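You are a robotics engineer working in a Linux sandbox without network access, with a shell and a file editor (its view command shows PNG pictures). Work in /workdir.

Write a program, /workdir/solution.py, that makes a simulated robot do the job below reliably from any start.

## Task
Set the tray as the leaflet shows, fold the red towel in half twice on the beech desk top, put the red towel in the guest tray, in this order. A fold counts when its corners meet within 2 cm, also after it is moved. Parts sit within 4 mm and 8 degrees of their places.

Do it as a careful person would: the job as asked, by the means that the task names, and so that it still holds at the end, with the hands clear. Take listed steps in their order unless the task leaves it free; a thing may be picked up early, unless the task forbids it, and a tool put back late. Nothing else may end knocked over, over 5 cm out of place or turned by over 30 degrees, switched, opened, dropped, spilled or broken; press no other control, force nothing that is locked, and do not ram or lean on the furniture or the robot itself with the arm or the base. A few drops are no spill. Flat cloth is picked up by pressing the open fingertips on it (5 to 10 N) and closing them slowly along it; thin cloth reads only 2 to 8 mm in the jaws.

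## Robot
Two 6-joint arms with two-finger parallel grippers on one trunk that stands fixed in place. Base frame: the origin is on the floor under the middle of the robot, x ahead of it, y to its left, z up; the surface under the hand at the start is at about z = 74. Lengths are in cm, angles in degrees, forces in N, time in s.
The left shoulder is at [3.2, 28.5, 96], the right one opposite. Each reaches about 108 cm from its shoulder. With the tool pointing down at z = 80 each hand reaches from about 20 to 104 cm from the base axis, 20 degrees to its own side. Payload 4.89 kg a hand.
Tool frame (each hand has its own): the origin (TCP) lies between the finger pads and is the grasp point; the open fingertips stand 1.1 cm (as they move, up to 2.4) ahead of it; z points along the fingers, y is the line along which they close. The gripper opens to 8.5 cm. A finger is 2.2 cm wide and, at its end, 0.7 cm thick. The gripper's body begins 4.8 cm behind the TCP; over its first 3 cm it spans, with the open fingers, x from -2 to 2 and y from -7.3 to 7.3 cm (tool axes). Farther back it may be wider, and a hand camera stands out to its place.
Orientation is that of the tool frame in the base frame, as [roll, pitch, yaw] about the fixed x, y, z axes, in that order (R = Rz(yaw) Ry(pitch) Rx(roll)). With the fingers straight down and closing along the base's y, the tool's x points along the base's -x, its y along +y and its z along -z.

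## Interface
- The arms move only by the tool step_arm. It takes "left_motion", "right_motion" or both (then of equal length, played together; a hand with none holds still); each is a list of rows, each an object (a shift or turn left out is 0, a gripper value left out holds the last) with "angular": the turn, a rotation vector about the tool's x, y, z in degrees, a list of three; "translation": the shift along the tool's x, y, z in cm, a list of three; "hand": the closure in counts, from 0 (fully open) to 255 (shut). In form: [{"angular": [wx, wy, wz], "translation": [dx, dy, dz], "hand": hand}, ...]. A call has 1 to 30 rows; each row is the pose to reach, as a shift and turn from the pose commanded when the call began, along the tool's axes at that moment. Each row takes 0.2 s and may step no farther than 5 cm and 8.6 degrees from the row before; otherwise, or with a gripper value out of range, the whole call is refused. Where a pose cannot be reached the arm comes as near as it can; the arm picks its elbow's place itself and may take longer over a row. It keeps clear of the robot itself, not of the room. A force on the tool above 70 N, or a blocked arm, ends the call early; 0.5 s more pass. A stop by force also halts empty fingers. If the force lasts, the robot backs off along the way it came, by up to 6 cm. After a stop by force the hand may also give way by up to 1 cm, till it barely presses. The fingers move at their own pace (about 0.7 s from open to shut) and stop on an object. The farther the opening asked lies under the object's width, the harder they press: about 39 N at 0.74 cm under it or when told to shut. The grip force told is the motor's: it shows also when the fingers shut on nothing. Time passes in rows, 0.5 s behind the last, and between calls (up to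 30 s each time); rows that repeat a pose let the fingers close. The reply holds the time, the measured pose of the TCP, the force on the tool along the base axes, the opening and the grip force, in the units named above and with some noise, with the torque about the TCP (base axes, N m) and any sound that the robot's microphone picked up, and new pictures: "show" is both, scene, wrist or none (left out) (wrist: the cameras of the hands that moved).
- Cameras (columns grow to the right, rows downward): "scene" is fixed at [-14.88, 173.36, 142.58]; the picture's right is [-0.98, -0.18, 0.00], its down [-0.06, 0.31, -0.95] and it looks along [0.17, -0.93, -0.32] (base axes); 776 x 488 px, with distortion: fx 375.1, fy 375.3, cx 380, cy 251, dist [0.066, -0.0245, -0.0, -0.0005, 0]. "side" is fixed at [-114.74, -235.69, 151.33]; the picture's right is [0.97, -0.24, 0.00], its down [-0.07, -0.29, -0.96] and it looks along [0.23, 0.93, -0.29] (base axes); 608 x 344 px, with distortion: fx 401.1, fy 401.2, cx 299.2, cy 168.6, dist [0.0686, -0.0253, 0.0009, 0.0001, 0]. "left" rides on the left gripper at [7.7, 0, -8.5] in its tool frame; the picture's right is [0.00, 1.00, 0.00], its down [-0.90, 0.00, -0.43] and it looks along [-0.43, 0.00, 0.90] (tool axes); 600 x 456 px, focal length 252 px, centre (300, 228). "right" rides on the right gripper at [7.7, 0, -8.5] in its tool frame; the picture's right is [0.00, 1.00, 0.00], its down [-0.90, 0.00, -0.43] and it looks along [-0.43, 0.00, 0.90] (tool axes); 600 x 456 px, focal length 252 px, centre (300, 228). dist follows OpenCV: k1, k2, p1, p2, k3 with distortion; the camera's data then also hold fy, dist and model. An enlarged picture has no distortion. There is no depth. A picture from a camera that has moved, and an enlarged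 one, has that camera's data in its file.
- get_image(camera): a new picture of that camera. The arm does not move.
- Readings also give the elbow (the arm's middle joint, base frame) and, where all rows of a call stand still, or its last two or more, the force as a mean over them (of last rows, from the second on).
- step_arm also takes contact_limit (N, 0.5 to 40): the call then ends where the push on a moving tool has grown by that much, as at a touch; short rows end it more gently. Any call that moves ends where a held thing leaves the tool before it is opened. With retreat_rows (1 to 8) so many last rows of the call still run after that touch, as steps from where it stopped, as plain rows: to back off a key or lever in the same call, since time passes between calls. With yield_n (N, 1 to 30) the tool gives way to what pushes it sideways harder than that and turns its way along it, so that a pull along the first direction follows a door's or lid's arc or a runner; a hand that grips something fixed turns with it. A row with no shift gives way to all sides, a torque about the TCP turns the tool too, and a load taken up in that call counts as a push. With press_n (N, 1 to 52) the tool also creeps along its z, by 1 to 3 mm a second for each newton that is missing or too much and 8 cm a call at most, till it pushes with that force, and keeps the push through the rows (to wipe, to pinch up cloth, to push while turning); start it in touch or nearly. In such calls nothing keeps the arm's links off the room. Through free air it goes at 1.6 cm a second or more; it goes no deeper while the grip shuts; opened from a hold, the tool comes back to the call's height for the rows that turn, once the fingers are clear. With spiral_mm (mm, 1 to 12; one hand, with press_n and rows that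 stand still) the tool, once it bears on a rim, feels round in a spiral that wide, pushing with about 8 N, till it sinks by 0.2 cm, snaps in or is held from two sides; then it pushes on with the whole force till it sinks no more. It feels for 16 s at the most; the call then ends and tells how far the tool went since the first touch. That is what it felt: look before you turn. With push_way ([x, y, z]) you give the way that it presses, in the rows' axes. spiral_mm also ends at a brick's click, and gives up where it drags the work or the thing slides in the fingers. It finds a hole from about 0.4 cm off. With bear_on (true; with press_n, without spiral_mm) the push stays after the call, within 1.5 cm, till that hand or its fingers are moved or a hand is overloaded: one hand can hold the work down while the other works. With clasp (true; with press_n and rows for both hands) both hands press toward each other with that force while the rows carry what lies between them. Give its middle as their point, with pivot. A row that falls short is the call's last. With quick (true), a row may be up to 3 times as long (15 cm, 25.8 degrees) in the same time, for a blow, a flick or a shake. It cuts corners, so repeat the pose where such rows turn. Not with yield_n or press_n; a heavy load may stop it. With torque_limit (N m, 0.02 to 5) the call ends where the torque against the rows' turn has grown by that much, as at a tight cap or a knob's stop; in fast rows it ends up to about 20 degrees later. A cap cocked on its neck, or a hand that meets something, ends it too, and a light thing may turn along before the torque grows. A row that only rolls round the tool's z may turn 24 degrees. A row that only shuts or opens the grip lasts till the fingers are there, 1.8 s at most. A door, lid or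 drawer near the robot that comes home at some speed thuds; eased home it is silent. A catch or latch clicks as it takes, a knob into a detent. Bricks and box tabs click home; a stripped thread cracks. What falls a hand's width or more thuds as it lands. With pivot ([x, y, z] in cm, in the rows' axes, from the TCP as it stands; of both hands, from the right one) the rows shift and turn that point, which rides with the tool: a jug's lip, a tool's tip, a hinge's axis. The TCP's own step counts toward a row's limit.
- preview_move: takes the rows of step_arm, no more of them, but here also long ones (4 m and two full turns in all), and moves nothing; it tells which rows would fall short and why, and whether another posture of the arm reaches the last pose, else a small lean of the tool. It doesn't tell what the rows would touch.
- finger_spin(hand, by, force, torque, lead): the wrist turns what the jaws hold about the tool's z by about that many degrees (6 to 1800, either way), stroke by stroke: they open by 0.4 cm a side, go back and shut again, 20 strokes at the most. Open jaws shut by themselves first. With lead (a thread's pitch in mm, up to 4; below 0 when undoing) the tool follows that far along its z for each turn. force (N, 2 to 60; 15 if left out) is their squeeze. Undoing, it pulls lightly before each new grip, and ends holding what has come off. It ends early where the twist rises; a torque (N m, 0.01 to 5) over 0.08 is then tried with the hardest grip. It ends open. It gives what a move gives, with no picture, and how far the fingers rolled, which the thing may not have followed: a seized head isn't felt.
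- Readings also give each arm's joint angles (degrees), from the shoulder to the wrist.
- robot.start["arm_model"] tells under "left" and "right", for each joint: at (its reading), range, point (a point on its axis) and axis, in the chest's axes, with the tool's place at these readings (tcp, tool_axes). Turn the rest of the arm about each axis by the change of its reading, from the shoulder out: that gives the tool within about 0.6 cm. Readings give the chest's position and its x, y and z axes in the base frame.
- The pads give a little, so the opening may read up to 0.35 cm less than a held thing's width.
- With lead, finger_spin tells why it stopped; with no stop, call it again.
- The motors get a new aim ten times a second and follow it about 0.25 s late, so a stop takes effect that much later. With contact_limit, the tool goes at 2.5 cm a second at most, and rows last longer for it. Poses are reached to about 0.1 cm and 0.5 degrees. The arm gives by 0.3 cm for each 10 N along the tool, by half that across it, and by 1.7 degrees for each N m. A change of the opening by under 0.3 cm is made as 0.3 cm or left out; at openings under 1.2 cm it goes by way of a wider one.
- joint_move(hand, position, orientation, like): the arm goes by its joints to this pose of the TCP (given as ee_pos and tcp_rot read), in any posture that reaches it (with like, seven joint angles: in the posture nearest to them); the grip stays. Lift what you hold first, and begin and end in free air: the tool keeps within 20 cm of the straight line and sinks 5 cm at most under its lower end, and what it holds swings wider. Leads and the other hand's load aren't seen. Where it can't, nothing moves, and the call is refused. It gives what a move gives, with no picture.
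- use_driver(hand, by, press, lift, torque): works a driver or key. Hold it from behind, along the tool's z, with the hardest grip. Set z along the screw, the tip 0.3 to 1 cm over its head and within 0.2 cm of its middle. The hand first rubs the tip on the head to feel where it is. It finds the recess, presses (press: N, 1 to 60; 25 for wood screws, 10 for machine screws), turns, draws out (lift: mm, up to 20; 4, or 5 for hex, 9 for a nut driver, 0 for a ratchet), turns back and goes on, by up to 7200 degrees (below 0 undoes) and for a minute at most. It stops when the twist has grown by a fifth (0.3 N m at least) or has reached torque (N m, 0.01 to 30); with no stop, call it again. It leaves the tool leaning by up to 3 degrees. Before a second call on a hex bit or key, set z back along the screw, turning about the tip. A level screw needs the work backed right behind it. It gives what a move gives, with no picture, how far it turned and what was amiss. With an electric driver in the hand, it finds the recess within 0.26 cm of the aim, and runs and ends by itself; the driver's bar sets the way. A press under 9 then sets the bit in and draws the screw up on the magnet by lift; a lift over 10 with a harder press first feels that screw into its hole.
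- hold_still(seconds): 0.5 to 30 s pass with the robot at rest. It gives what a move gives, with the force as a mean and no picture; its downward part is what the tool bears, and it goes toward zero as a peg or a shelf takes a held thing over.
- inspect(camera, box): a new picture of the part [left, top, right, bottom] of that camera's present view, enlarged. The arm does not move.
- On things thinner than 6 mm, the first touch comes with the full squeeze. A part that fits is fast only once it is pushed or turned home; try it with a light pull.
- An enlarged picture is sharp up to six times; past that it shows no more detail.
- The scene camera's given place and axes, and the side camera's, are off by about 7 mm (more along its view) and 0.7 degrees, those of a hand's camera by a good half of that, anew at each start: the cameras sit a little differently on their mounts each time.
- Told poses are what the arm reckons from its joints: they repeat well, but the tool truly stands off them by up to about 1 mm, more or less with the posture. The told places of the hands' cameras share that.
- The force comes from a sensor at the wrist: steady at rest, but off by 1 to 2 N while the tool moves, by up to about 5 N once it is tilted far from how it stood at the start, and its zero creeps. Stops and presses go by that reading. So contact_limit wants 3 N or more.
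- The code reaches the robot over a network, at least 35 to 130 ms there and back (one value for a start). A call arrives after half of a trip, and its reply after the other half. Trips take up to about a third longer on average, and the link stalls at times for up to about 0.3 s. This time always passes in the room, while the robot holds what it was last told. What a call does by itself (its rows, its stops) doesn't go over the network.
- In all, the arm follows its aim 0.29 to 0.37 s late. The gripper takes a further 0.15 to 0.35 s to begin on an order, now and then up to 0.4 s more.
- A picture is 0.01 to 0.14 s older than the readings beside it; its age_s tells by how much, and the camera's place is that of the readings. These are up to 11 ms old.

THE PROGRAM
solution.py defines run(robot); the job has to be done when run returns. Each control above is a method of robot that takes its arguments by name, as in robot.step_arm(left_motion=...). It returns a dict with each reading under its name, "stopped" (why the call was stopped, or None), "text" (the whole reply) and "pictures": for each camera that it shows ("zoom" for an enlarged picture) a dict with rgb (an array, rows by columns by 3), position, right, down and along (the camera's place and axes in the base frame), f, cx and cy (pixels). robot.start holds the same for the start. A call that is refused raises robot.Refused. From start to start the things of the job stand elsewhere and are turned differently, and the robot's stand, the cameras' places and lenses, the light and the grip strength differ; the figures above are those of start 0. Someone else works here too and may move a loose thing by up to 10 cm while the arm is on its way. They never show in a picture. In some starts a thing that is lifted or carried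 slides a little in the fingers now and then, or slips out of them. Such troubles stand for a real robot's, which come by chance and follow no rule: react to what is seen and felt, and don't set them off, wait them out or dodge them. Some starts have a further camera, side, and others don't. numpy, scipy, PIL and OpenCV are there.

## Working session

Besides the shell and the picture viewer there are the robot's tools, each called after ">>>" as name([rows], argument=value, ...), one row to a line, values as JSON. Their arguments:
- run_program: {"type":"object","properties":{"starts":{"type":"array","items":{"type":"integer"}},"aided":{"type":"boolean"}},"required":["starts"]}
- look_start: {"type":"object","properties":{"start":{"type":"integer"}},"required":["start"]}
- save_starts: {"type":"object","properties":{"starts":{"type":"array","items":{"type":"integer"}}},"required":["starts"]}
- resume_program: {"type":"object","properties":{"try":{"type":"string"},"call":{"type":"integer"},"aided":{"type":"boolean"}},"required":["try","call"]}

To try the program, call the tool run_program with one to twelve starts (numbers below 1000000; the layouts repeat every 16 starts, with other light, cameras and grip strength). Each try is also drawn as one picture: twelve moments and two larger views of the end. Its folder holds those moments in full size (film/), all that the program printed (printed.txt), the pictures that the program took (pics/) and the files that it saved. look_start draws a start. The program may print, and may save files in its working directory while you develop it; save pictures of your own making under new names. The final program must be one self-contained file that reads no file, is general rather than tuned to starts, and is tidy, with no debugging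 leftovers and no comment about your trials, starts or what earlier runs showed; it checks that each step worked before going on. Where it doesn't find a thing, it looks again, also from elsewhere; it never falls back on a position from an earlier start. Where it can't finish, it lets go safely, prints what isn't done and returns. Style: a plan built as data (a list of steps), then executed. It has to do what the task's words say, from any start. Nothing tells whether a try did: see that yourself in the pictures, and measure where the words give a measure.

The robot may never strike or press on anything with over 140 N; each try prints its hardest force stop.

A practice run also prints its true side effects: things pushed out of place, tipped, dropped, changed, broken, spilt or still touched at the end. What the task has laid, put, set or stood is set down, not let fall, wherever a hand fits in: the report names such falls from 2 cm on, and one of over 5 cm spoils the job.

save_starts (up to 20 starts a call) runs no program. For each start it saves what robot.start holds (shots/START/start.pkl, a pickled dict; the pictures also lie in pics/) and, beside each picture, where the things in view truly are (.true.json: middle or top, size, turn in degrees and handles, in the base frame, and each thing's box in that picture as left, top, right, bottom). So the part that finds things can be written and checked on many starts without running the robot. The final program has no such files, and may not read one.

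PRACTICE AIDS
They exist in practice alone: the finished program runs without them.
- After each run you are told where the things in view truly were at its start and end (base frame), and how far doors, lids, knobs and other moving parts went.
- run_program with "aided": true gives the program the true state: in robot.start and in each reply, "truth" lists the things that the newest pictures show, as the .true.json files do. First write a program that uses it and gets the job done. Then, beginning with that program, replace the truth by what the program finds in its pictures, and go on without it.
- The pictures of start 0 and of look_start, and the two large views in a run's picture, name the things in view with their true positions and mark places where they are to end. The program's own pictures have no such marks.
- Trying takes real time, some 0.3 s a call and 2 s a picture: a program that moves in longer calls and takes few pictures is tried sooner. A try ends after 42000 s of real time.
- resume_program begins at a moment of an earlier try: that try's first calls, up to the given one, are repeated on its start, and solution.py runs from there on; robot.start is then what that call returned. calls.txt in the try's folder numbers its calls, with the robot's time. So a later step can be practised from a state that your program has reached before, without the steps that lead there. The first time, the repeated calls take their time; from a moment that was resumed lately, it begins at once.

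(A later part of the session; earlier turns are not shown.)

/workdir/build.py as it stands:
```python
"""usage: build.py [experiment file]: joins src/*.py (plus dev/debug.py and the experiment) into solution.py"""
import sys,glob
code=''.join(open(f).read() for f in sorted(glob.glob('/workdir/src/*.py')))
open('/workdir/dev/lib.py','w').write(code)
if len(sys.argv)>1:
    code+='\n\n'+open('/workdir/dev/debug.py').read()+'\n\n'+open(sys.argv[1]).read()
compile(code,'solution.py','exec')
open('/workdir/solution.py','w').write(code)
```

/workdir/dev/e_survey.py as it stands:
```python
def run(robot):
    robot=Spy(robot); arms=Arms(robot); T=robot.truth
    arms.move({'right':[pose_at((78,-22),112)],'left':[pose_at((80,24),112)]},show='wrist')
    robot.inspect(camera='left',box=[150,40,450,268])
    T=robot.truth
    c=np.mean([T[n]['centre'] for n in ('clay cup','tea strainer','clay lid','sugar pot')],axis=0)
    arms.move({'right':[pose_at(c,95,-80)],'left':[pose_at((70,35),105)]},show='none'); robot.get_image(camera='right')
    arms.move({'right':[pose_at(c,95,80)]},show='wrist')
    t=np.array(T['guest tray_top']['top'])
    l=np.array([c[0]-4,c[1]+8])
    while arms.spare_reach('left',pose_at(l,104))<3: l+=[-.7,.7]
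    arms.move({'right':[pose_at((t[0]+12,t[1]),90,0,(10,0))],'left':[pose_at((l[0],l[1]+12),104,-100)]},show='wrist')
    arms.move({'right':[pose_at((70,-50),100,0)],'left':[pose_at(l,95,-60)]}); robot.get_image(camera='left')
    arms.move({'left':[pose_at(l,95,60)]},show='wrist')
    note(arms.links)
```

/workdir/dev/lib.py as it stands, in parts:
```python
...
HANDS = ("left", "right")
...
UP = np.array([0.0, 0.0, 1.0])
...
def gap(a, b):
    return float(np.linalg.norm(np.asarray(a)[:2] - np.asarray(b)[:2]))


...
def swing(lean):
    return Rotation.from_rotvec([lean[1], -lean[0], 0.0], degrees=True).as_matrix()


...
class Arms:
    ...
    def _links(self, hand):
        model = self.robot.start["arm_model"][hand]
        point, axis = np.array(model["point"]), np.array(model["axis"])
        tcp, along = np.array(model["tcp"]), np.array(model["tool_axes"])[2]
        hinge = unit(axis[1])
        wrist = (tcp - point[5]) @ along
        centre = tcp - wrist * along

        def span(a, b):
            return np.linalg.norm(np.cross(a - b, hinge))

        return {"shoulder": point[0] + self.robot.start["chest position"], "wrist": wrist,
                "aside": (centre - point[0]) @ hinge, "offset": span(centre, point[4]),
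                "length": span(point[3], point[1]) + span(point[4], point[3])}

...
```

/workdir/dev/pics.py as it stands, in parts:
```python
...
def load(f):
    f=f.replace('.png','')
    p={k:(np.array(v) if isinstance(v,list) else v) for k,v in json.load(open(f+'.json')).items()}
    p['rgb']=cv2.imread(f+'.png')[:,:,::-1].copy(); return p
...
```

View /workdir/view/a.png

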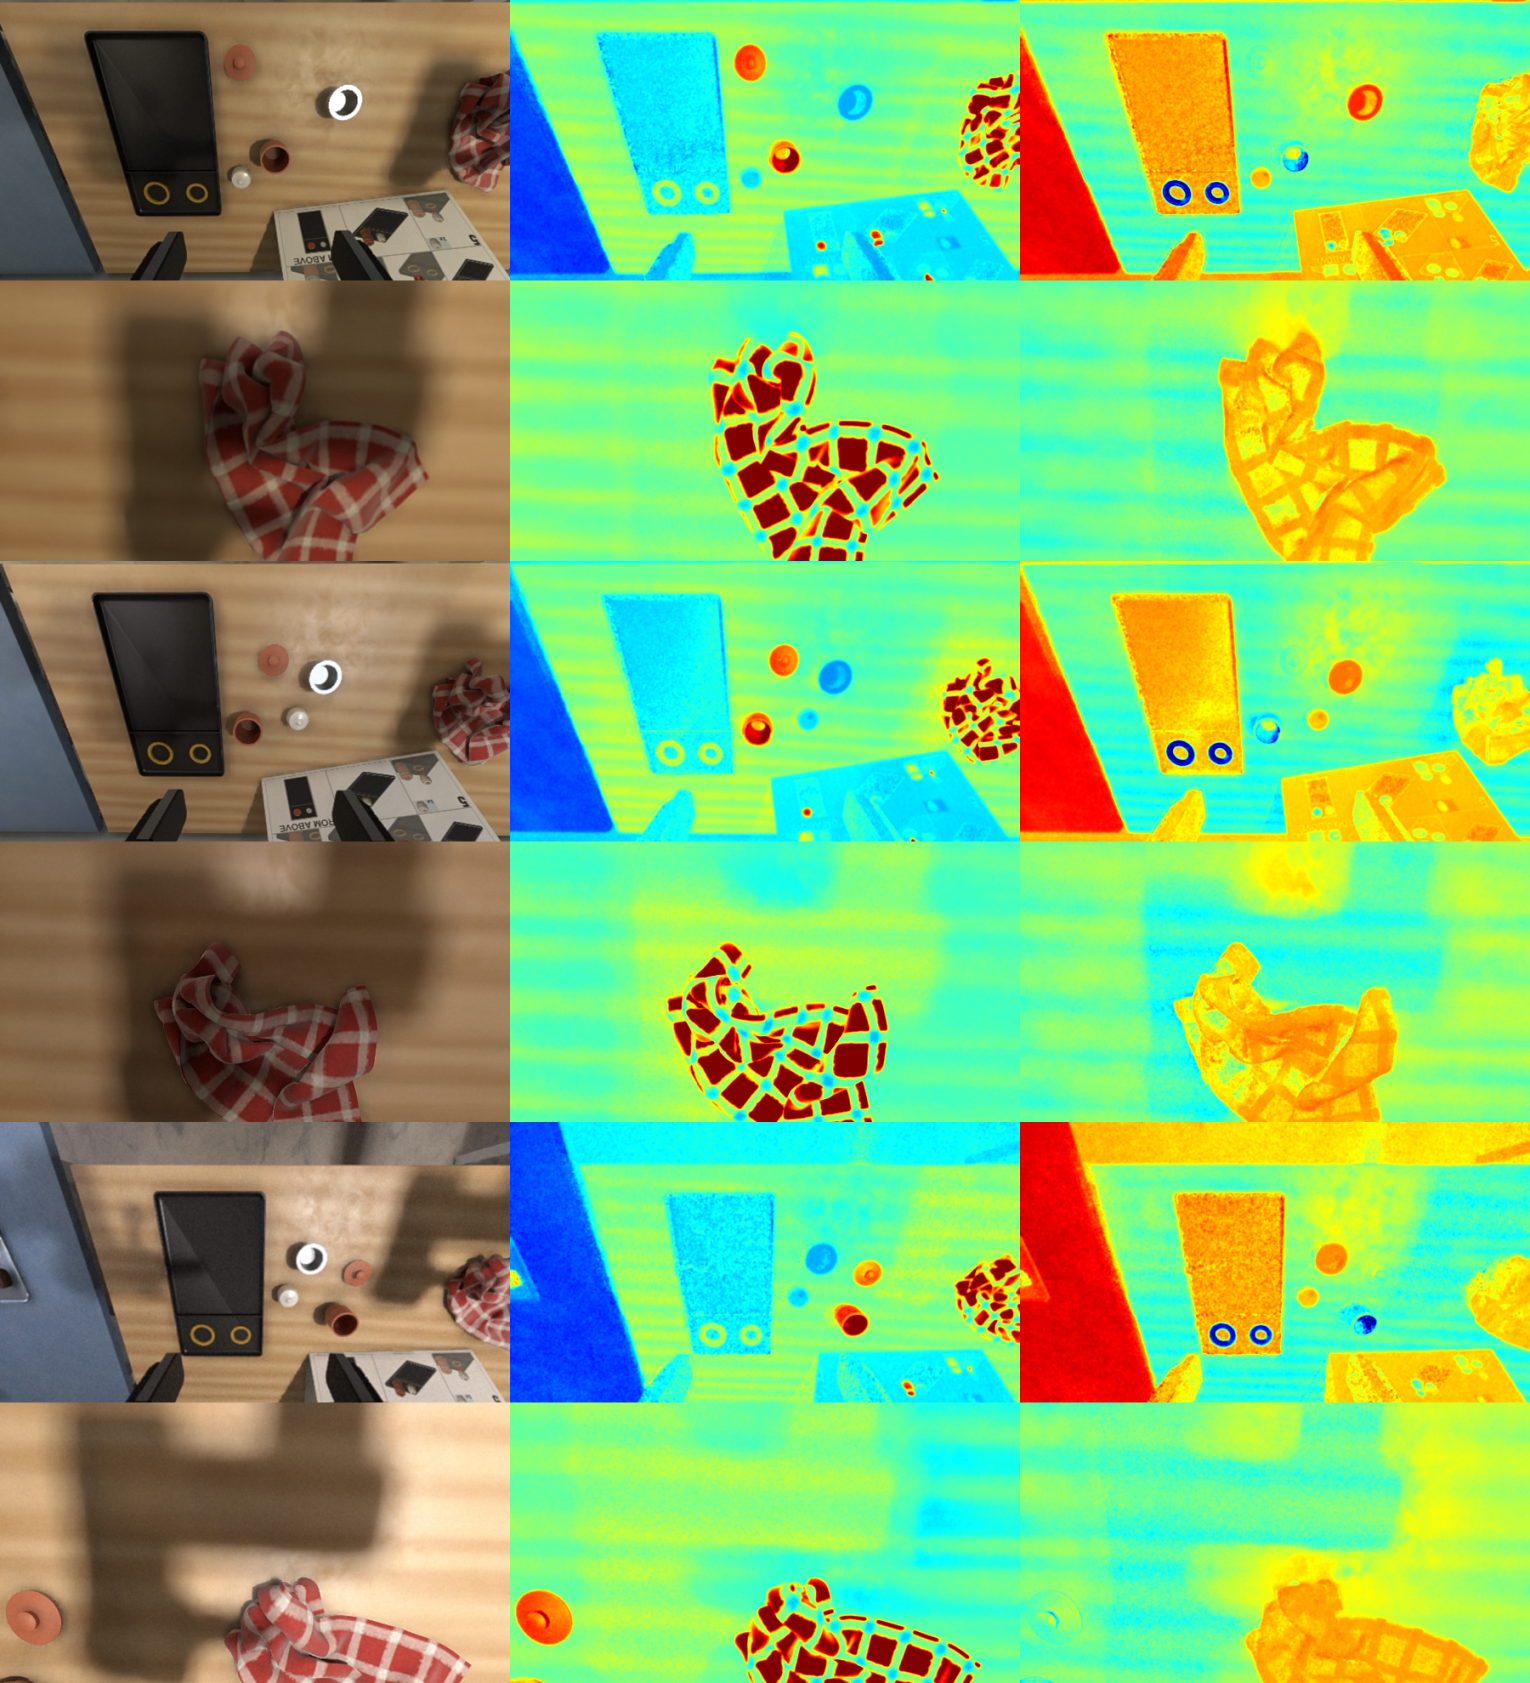

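```bash
cd /workdir && cat > src/c_vision.py <<'E'


# ---------------------------------------------------------------- pictures

CELL = 0.25
WORK_X = np.arange(50.0, 112.0, CELL)
WORK_Y = np.arange(-66.0, 66.0, CELL)


def plane(xs, ys, z):
    """A level grid of points: its rows run along x, its columns along y."""
    x, y = np.meshgrid(xs, ys, indexing="ij")
    return np.stack([x, y, np.full_like(x, z)], axis=-1)


def sample(image, pixels):
    pixels = np.asarray(pixels, np.float32)
    return cv2.remap(image, pixels[..., 0], pixels[..., 1], cv2.INTER_LINEAR, borderMode=cv2.BORDER_REPLICATE)


def ramp(value, low, high):
    return np.clip((value - low) / (high - low), 0.0, 1.0)


class Camera:
    """What is known of a hand camera: its error on the mount, and the desk's tint as it sees it."""

    def __init__(self):
        self.mount = np.zeros(6)
        self.tint = None


class View:
    """One picture of a hand camera."""

    def __init__(self, picture, camera, opening):
        self.camera, self.opening = camera, opening
        self.told_eye = np.array(picture["position"], float)
        told = np.array([picture["right"], picture["down"], picture["along"]], float).T
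        self.told_axes = Rotation.from_matrix(told).as_matrix()
        self.focal = float(picture["f"])
        self.centre = np.array([picture["cx"], picture["cy"]], float) - 0.5
        self.tone = np.log(cv2.GaussianBlur(picture["rgb"].astype(np.float32), (0, 0), 0.8) + 6.0)
        self.size = np.array(self.tone.shape[1::-1])

    @property
    def eye(self):
        return self.told_eye + self.told_axes @ self.camera.mount[:3]

    @property
    def axes(self):
        return self.told_axes @ Rotation.from_rotvec(self.camera.mount[3:], degrees=True).as_matrix()

    def project(self, points):
        local = (points - self.eye) @ self.axes
        return self.centre + self.focal * local[..., :2] / np.maximum(local[..., 2:], 0.1)

    def sees(self, pixels):
        """Whether these pixels lie in the picture and clear of the hand's own fingers."""
        aside, down = np.moveaxis((pixels - self.centre) / self.focal, -1, 0)
        aside, slit = np.abs(aside), self.opening / 2
        clear = (down < 0.1) | (aside < 0.06 * slit - 0.03) & (down < 0.62) | (aside > 0.15 * slit + 0.1) & (down < 0.3)
        return clear & np.all((pixels > 1) & (pixels < self.size - 2), axis=-1)

    def chroma(self):
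        return np.stack([self.tone[..., 0] - self.tone[..., 1], self.tone[..., 2] - self.tone[..., 1]], axis=-1)

    def learn_tint(self, desk):
        pixels = self.project(plane(np.arange(62.0, 92.0), np.arange(-25.0, 45.0), desk))
        self.camera.tint = np.median(sample(self.chroma(), pixels)[self.sees(pixels)], axis=0)

    def colour(self, name):
        """How much each pixel looks like a material, from 0 to 1, whatever the shadows."""
        red, blue = np.moveaxis(self.chroma() - self.camera.tint, -1, 0)
        if name == "clay":
            return ramp(red, 0.08, 0.22)
        if name == "grey":
            return ramp(blue - red, 0.15, 0.42)
        if name == "gold":
            return ramp(-blue, -0.2, 0.4)
        return ramp(red + 0.65 * blue, 0.05, 0.15) * ramp(blue + 0.25 * red, 0.06, 0.16)


# ---------------------------------------------------------------- round things

@dataclass(frozen=True)
class Round:
    """A turned shape.  Heights count from its foot."""

    name: str
    colour: str
    face: tuple          # inner radius, outer radius and height of its face as seen from above
    edges: tuple         # radius and height of each sharp circle
    height: float
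    width: float = 0.0   # where the jaws take it
    tips: float = 0.0    # height of the fingertips there


CUP = Round("clay cup", "clay", (0.0, 2.9, 7.2), ((2.9, 7.2), (2.62, 7.2)), 7.2, 5.8, 4.0)
STRAINER = Round("tea strainer", "grey", (0.0, 2.9, 4.9), ((2.9, 4.9), (2.2, 4.9)), 4.9, 5.8, 4.15)
LID = Round("clay lid", "clay", (0.0, 2.85, 1.2), ((2.85, 1.2), (0.97, 2.8)), 3.0, 1.94, 1.55)
POT = Round("sugar pot", "grey", (0.0, 2.2, 3.8), ((2.2, 3.8), (1.85, 4.35)), 5.6, 4.4, 1.9)
BIG_RING = Round("large ring", "gold", (2.18, 2.88, 0.6), ((2.88, 0.6), (2.18, 0.3)), 0.6)
SMALL_RING = Round("small ring", "gold", (1.75, 2.44, 0.6), ((2.44, 0.6), (1.75, 0.3)), 0.6)
PARTS = (CUP, STRAINER, LID, POT)
RINGS = (BIG_RING, SMALL_RING)
TRAY_FLOOR = 0.5


def spot(shape, views, foot, near=None, within=3.0, taken=()):
    """Where the shape's face stands out best from its surroundings, and how well (0 to 1)."""
    xs, ys = WORK_X, WORK_Y
    if near is not None:
        xs, ys = (c + np.arange(-within - 4.5, within + 4.6, CELL) for c in near[:2])
    inner, outer, height = shape.face
    radius = np.hypot(*np.mgrid[-17:18, -17:18]) * CELL
    face = (radius >= inner) & (radius <= outer - 0.1)
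    around = (radius < inner - 0.3) | (radius > outer + 0.3) & (radius < outer + 1.1)
    grid = plane(xs, ys, foot + height)
    total, weight = np.zeros(grid.shape[:2]), np.zeros(grid.shape[:2])
    for view in views:
        pixels = view.project(grid)
        seen = view.sees(pixels).astype(np.float32)
        value = sample(view.colour(shape.colour), pixels) * seen
        kernels = [(k / k.sum()).astype(np.float32) for k in (face, around)]
        shares = [cv2.filter2D(seen, -1, k, borderType=cv2.BORDER_CONSTANT) for k in kernels]
        means = [cv2.filter2D(value, -1, k) / np.maximum(s, 0.05) for k, s in zip(kernels, shares)]
        trust = ramp(shares[0], 0.5, 0.9) * ramp(shares[1], 0.2, 0.6)
        total += trust * (means[0] - means[1])
        weight += trust
    score = total / np.maximum(weight, max(1.0, 0.6 * len(views)))
    if near is not None:
        score[np.linalg.norm(grid[..., :2] - near[:2], axis=-1) > within] = -1.0
    for other in taken:
        score[np.linalg.norm(grid[..., :2] - other[:2], axis=-1) < 4.4] = -1.0
    best = np.unravel_index(np.argmax(score), score.shape)
    return np.append(grid[best][:2], foot), float(score[best])


def outline(shape, count=48):
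    """Points on the shape's sharp circles, and their tangents."""
    angle = np.linspace(0.0, 2 * np.pi, count, endpoint=False)
    radial = np.stack([np.cos(angle), np.sin(angle), 0 * angle], axis=-1)
    points = np.vstack([radius * radial + height * UP for radius, height in shape.edges])
    return points, np.tile(np.cross(UP, radial), (len(shape.edges), 1))


def edge_normals(view, points, tangents):
    pixels = view.project(points)
    along = view.project(points + 0.05 * tangents) - pixels
    normals = np.stack([along[:, 1], -along[:, 0]], axis=-1)
    return pixels, normals / np.linalg.norm(normals, axis=1, keepdims=True)


def snap(shape, view, foot, shifts):
    """The shift of the foot, among those given, that lays the circles best on the picture's edges."""
    points, tangents = outline(shape)
    pixels, normals = edge_normals(view, foot + points, tangents)
    seen = view.sees(pixels)
    if seen.sum() < 8:
        return foot
    pixels, normals = view.project(foot + shifts[:, None] + points[seen]), normals[seen]
    change = np.linalg.norm(sample(view.tone, pixels + normals) - sample(view.tone, pixels - normals), axis=-1)
    return foot + shifts[np.argmax(np.sqrt(np.minimum(change, 0.6)).mean(axis=1))]


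def trace(shape, view, foot, tilt=(0.0, 0.0)):
    """The picture's edges next to the shape's circles: (points on the shape, pixels, normals)."""
    points, tangents = outline(shape)
    turn = swing(tilt)
    pixels, normals = edge_normals(view, foot + points @ turn.T, tangents @ turn.T)
    reach = np.clip(0.16 * view.focal / np.linalg.norm(foot + shape.height * UP - view.eye), 1.8, 4.0)
    steps = np.linspace(-reach, reach, 17)
    line = pixels[:, None] + steps[None, :, None] * normals[:, None]
    half = 0.7 * normals[:, None]
    change = np.linalg.norm(sample(view.tone, line + half) - sample(view.tone, line - half), axis=-1)
    peak = change.argmax(axis=1)
    keep = view.sees(pixels) & (peak > 0) & (peak < len(steps) - 1) & (change.max(axis=1) > 0.05)
    return points[keep], line[np.arange(len(peak)), peak][keep], normals[keep]


def misfit(view, traced, foot, tilt=(0.0, 0.0)):
    points, pixels, normals = traced
    return np.sum((view.project(foot + points @ swing(tilt).T) - pixels) * normals, axis=1)


def lattice(reach, step, lift=0.0):
    flat, high = np.arange(-reach, reach + 1e-6, step), np.arange(-lift, lift + 1e-6, step)
    return np.array(list(itertools.product(flat, flat, high)))


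def measure(shape, view, foot, reach=0.8, loose=False):
    """Fit the shape to one picture: its foot, its tilt and the share of its edges that agree.

    A shape that stands on something has only its level place free; a loose one also its height and tilt.
    """
    foot = snap(shape, view, foot, lattice(reach, 0.1, reach if loose else 0.0))
    state = np.append(foot, [0.0, 0.0])
    free = np.arange(5 if loose else 2)
    for _ in range(4):
        traced = trace(shape, view, state[:3], state[3:])
        if len(traced[0]) < 12:
            return state[:3], state[3:], 0.0

        def errors(values):
            state[free] = values
            return np.append(misfit(view, traced, state[:3], state[3:]), 0.3 * state[3:])

        errors(optimize.least_squares(errors, state[free].copy(), loss="cauchy", f_scale=0.5).x)
    agree = np.abs(misfit(view, traced, state[:3], state[3:])) < 0.9
    return state[:3], state[3:], agree.sum() / len(outline(shape)[0])


def calibrate(views, places):
    """Adjust the cameras' mounts and the places of the shapes till all views agree."""
    cameras = list(dict.fromkeys(view.camera for view in views))
    shapes = list(places)
    for reach in (1.2, 0.3):
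        sightings = []
        for view, shape in itertools.product(views, shapes):
            foot, _, share = measure(shape, view, places[shape], reach)
            if share > 0.4:
                sightings.append((view, shape, trace(shape, view, foot)))
        start = np.array([places[shape][:2] for shape in shapes])

        def errors(values):
            mounts, shifts = values[:6 * len(cameras)].reshape(-1, 6), values[6 * len(cameras):].reshape(-1, 2)
            for camera, mount in zip(cameras, mounts):
                camera.mount = mount.copy()
            for shape, xy in zip(shapes, start + shifts):
                places[shape] = np.append(xy, places[shape][2])
            fits = [misfit(view, traced, places[shape]) for view, shape, traced in sightings]
            return np.concatenate(fits + [2.0 * mounts.ravel(), 0.1 * shifts.ravel()])

        values = np.concatenate([camera.mount for camera in cameras] + [0.0 * start.ravel()])
        errors(optimize.least_squares(errors, values, loss="soft_l1", f_scale=0.7).x)
    return sightings
E
python3 build.py; cat > dev/t2.py <<'E'
import sys; sys.path[:0]=['/workdir/dev','/workdir']
from lib import *
import glob,pickle,time
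np.set_printoptions(precision=2,suppress=True,linewidth=200)
def truth(r): return {(x['name']+('_top' if 'top' in x else '')):x for x in r.get('truth',[])}
def loadrun(d):
    cams={h:Camera() for h in HANDS}; views=[]; T={}
    for f in sorted(glob.glob(d+'/reply_*.pkl')):
        r=pickle.load(open(f,'rb')); T.update(truth(r))
        for h in HANDS:
            if h in r['pictures']:
                v=View(r['pictures'][h],cams[h],8.5); v.hand=h; v.rgb=r['pictures'][h]['rgb']; views.append(v)
                if cams[h].tint is None: v.learn_tint(74)
    return cams,views,T
if __name__=='__main__':
  for d in sorted(glob.glob('runs/005_*')):
    cams,views,T=loadrun(d); print(d)
    for use in (views[1:2],views[:2],views):
        places={}; out=''
        for s in (CUP,STRAINER,LID,POT)+RINGS:
            p,sc=spot(s,use,74+(.5 if s in RINGS else 0),taken=list(places.values())); places[s]=p
            tr=T[s.name]['centre'] if s.name in T else np.array(T['guest tray']['centre'])+[13,-4.7 if s is BIG_RING else 4.7,0]
            out+=' %s %.2f e%.1f|'%(s.name[-5:],sc,gap(p,tr))
        print(out)
    t=time.process_time(); S=calibrate(views,places)
    print('  cal %.1fs'%(time.process_time()-t),len(S),[c.mount for c in cams.values()])
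    print('  err',[ (places[s]-(T[s.name]['centre'] if s.name in T else T['guest tray']['centre']))[:2] for s in places])
E
python3 dev/t2.py 2>&1 | sed 's/array//g'
```

```text
runs/005_start1
 y cup 0.92 e0.3| ainer 0.88 e0.2| y lid 1.00 e0.5| r pot 0.66 e0.2|  ring 0.73 e9.7|  ring 0.28 e9.2|
 y cup 0.77 e0.3| ainer 0.73 e0.2| y lid 0.94 e0.2| r pot 0.69 e0.2|  ring 0.61 e9.7|  ring 0.24 e9.2|
 y cup 0.75 e0.1| ainer 0.88 e0.2| y lid 0.95 e0.1| r pot 0.70 e0.1|  ring 0.33 e0.6|  ring 0.39 e0.7|
  cal 2.2s 25 [([-0.11,  0.04,  0.42,  0.14, -0.03, -0.07]), ([ 0.05, -0.02,  0.5 , -0.28, -0.16,  0.32])]
  err [([ 0.17, -0.13]), ([ 0.06, -0.04]), ([ 0.1 , -0.03]), ([ 0.04, -0.09]), ([12.71, -4.56]), ([12.7 ,  5.01])]
runs/005_start14
 y cup 0.76 e19.3| ainer 0.95 e0.3| y lid 0.65 e39.8| r pot 0.74 e0.2|  ring 0.73 e0.7|  ring 0.74 e0.7|
 y cup 0.61 e0.4| ainer 0.85 e0.1| y lid 0.79 e0.4| r pot 0.69 e0.5|  ring 0.61 e0.7|  ring 0.62 e0.7|
 y cup 0.64 e0.3| ainer 0.81 e0.1| y lid 0.83 e0.4| r pot 0.70 e0.5|  ring 0.34 e0.6|  ring 0.34 e0.7|
  cal 2.3s 26 [([-0.18,  0.58,  0.08, -0.  , -0.07, -0.29]), ([-0.23,  0.24, -0.27,  0.08,  0.4 ,  0.01])]
  err [([-0.02, -0.04]), ([ 0.06, -0.04]), ([0.04, 0.02]), ([0.13, 0.15]), ([12.71, -4.55]), ([12.66,  5.  ])]
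runs/005_start15
 y cup 0.71 e10.5| ainer 0.93 e0.3| y lid 0.64 e10.4| r pot 0.60 e0.1|  ring 0.64 e9.7|  ring 0.40 e8.8|
 y cup 0.57 e0.0| ainer 0.79 e0.4| y lid 0.82 e0.5| r pot 0.57 e0.9|  ring 0.48 e1.1|  ring 0.55 e1.0|
 y cup 0.67 e0.2| ainer 0.80 e0.5| y lid 0.86 e0.2| r pot 0.49 e0.7|  ring 0.36 e0.9|  ring 0.43 e1.0|
  cal 2.8s 30 [([-0.09, -0.15, -1.18, -0.13,  0.13, -0.05]), ([-0.1 , -0.03, -0.69,  0.17,  0.13, -0.09])]
  err [([-0.1 ,  0.01]), ([0.01, 0.05]), ([-0.02,  0.12]), ([-0.01,  0.12]), ([12.54, -4.51]), ([12.51,  5.06])]
runs/005_start2
 y cup 0.76 e18.4| ainer 0.86 e0.1| y lid 0.61 e22.1| r pot 0.78 e0.4|  ring 0.73 e1.0|  ring 0.76 e1.2|
 y cup 0.71 e0.2| ainer 0.88 e0.1| y lid 0.96 e0.5| r pot 0.80 e0.2|  ring 0.64 e10.2|  ring 0.30 e8.5|
 y cup 0.69 e0.3| ainer 0.85 e0.1| y lid 0.92 e0.4| r pot 0.77 e0.4|  ring 0.59 e10.2|  ring 0.22 e8.5|
  cal 2.5s 24 [([-0.2 ,  0.22, -0.  , -0.28, -0.2 ,  0.57]), ([-0.37, -0.05, -0.44,  0.06, -0.09,  0.44])]
  err [([ 0.05, -0.07]), ([ 0.01, -0.06]), ([0.01, 0.07]), ([-0.12,  0.01]), ([12.63,  4.59]), ([12.43, -4.16])]
runs/005_start3
 y cup 0.88 e0.8| ainer 0.90 e0.5| y lid 0.99 e0.5| r pot 0.73 e0.5|  ring 0.73 e1.2|  ring 0.76 e1.1|
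 y cup 0.72 e0.5| ainer 0.85 e0.5| y lid 0.83 e0.5| r pot 0.67 e0.3|  ring 0.61 e1.2|  ring 0.63 e1.1|
 y cup 0.73 e0.5| ainer 0.90 e0.1| y lid 0.74 e0.2| r pot 0.74 e0.3|  ring 0.39 e9.7|  ring 0.16 e9.0|
  cal 2.6s 21 [([ 0.15,  0.07, -0.45, -0.02,  0.18, -0.07]), ([-0.18, -0.11, -0.58, -0.75,  0.14,  0.59])]
  err [([-0.03, -0.11]), ([ 0.04, -0.  ]), ([-0.09,  0.01]), ([-0.01, -0.14]), ([12.86,  4.76]), ([12.83, -4.47])]
runs/005_start5
 y cup 0.85 e0.8| ainer 0.97 e0.5| y lid 0.98 e0.3| r pot 0.68 e0.6|  ring 0.77 e1.6|  ring 0.77 e1.5|
 y cup 0.76 e0.8| ainer 0.80 e0.3| y lid 0.89 e0.4| r pot 0.65 e0.3|  ring 0.64 e1.6|  ring 0.64 e1.5|
 y cup 0.63 e0.3| ainer 0.88 e0.1| y lid 0.88 e0.2| r pot 0.71 e0.3|  ring 0.39 e1.3|  ring 0.42 e1.2|
  cal 2.4s 30 [([ 0.  ,  0.23,  0.61,  0.24,  0.27, -0.16]), ([-0.21,  0.06, -0.33, -0.31, -0.4 , -0.21])]
  err [([ 0.03, -0.01]), ([-0.01,  0.02]), ([-0.  , -0.01]), ([-0.02,  0.01]), ([12.55, -4.58]), ([12.55,  4.97])]
runs/005_start6
 y cup 0.77 e0.5| ainer 0.89 e0.2| y lid 0.98 e0.0| r pot 0.73 e0.1|  ring 0.40 e1.5|  ring 0.50 e1.6|
 y cup 0.63 e0.4| ainer 0.79 e0.4| y lid 0.79 e0.8| r pot 0.71 e0.3|  ring 0.48 e10.5|  ring 0.38 e8.8|
 y cup 0.70 e0.6| ainer 0.81 e0.2| y lid 0.82 e0.4| r pot 0.67 e0.3|  ring 0.25 e1.0|  ring 0.27 e0.9|
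  cal 2.1s 20 [([-0.76,  0.4 , -0.12,  0.23,  0.08,  0.06]), ([ 0.01,  0.01, -0.49, -0.17,  0.02, -0.02])]
  err [([0.07, 0.07]), ([-0.04,  0.07]), ([0.08, 0.07]), ([0.05, 0.1 ]), ([12.62, -4.43]), ([12.58,  5.1 ])]
runs/005_start9
 y cup 0.80 e16.8| ainer 0.97 e0.4| y lid 0.60 e16.5| r pot 0.79 e0.5|  ring 0.74 e9.7|  ring 0.24 e9.5|
 y cup 0.69 e0.6| ainer 0.93 e0.7| y lid 0.97 e0.6| r pot 0.68 e0.5|  ring 0.61 e9.7|  ring 0.20 e9.5|
 y cup 0.63 e0.1| ainer 0.87 e0.4| y lid 0.85 e0.4| r pot 0.56 e0.5|  ring 0.44 e0.6|  ring 0.45 e0.7|
  cal 2.5s 25 [([-0.22,  0.45,  0.43,  0.21, -0.19, -0.49]), ([ 0.08,  0.06,  1.  , -0.02, -0.29,  0.08])]
  err [([0.03, 0.02]), ([-0.08, -0.03]), ([-0.02, -0.05]), ([ 0.03, -0.05]), ([12.58, -4.6 ]), ([12.55,  4.96])]
```

```bash
cd /workdir && cat > dev/t3.py <<'E'
from t2 import *
import dataclasses
shapes=list(PARTS+RINGS)
runs=[]
for d in sorted(glob.glob('runs/005_*')):
    cams,views,T=loadrun(d)
    pl=[np.append(T[s.name]['centre'][:2],74.) if s.name in T else np.append(np.array(T['guest tray']['centre'][:2])+[12.6,-4.7 if s is BIG_RING else 4.8],74.5) for s in shapes]
    calibrate(views,dict(zip(shapes,pl)))
    runs.append((list(cams.values()),views,pl))
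for it in range(3):
    S=[]
    for ri,(cams,views,pl) in enumerate(runs):
        for v in views:
            for si,s in enumerate(shapes):
                f,_,sh=measure(s,v,pl[si],.3)
                if sh>.4:
                    p,px,n=trace(s,v,f); r=np.hypot(p[:,0],p[:,1]); k=(np.abs(r-s.edges[1][0])<1e-6).astype(int)
                    S.append((ri,v,si,k,p[:,:2]/r[:,None],px,n,sh))
    def err(x,show=False):
        E=x[:24].reshape(6,2,2); M=x[24:24+96].reshape(8,2,6); D=x[120:].reshape(8,6,2); out=[]
        for (cams,_,_),m in zip(runs,M):
            for c,mm in zip(cams,m): c.mount=mm.copy()
        for ri,v,si,k,u,px,n,sh in S:
            P=runs[ri][2][si]+np.c_[u*E[si,k,:1]+D[ri,si],E[si,k,1]]
            out.append(np.sum((v.project(P)-px)*n,1))
        if show:
            for si,s in enumerate(shapes):
                for kk in (0,1):
                    e=np.concatenate([o[q[3]==kk] for o,q in zip(out,S) if q[2]==si]); print(s.name,E[si,kk],len(e),'mad %.2f'%np.median(abs(e)),end=' | ')
                print('share %.2f'%np.mean([q[7] for q in S if q[2]==si]),D[:,si].mean(0))
        return np.concatenate(out+[2*M.ravel(),60*D[:,:4].ravel(),.1*D[:,4:].ravel()])
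    x=np.concatenate([np.ravel([s.edges for s in shapes]),np.ravel([[c.mount for c in r[0]] for r in runs]),np.zeros(96)])
    x=optimize.least_squares(err,x,loss='cauchy',f_scale=.7,max_nfev=6).x; err(x,it==2)
    shapes=[dataclasses.replace(s,edges=tuple(map(tuple,e))) for s,e in zip(shapes,x[:24].reshape(6,2,2))]
print(x[24:120].reshape(16,6).mean(0),x[24:120].reshape(16,6).std(0))
E
time python3 dev/t3.py
```

```text
clay cup [2.9  7.15] 956 mad 0.28 | clay cup [2.5  7.08] 1962 mad 0.28 | share 0.68 [ 0.01 -0.  ]
tea strainer [2.92 4.83] 2249 mad 0.34 | tea strainer [2.15 4.73] 2194 mad 0.45 | share 0.79 [-0.  0.]
clay lid [2.9  1.04] 2174 mad 0.24 | clay lid [1.   2.77] 1800 mad 0.32 | share 0.76 [-0.    0.01]
sugar pot [2.22 3.73] 1369 mad 0.50 | sugar pot [1.94 4.29] 1741 mad 0.29 | share 0.66 [0.   0.01]
large ring [2.97 0.77] 956 mad 0.32 | large ring [2.17 0.5 ] 974 mad 0.31 | share 0.91 [-0.12  0.25]
small ring [2.48 0.76] 1335 mad 0.50 | small ring [1.75 0.48] 1403 mad 0.38 | share 0.83 [-0.12  0.25]
[-0.13  0.08 -0.09 -0.09 -0.03  0.03] [0.2  0.21 0.57 0.24 0.25 0.25]
real	1m8.338s
user	1m9.975s
sys	0m1.211s
```

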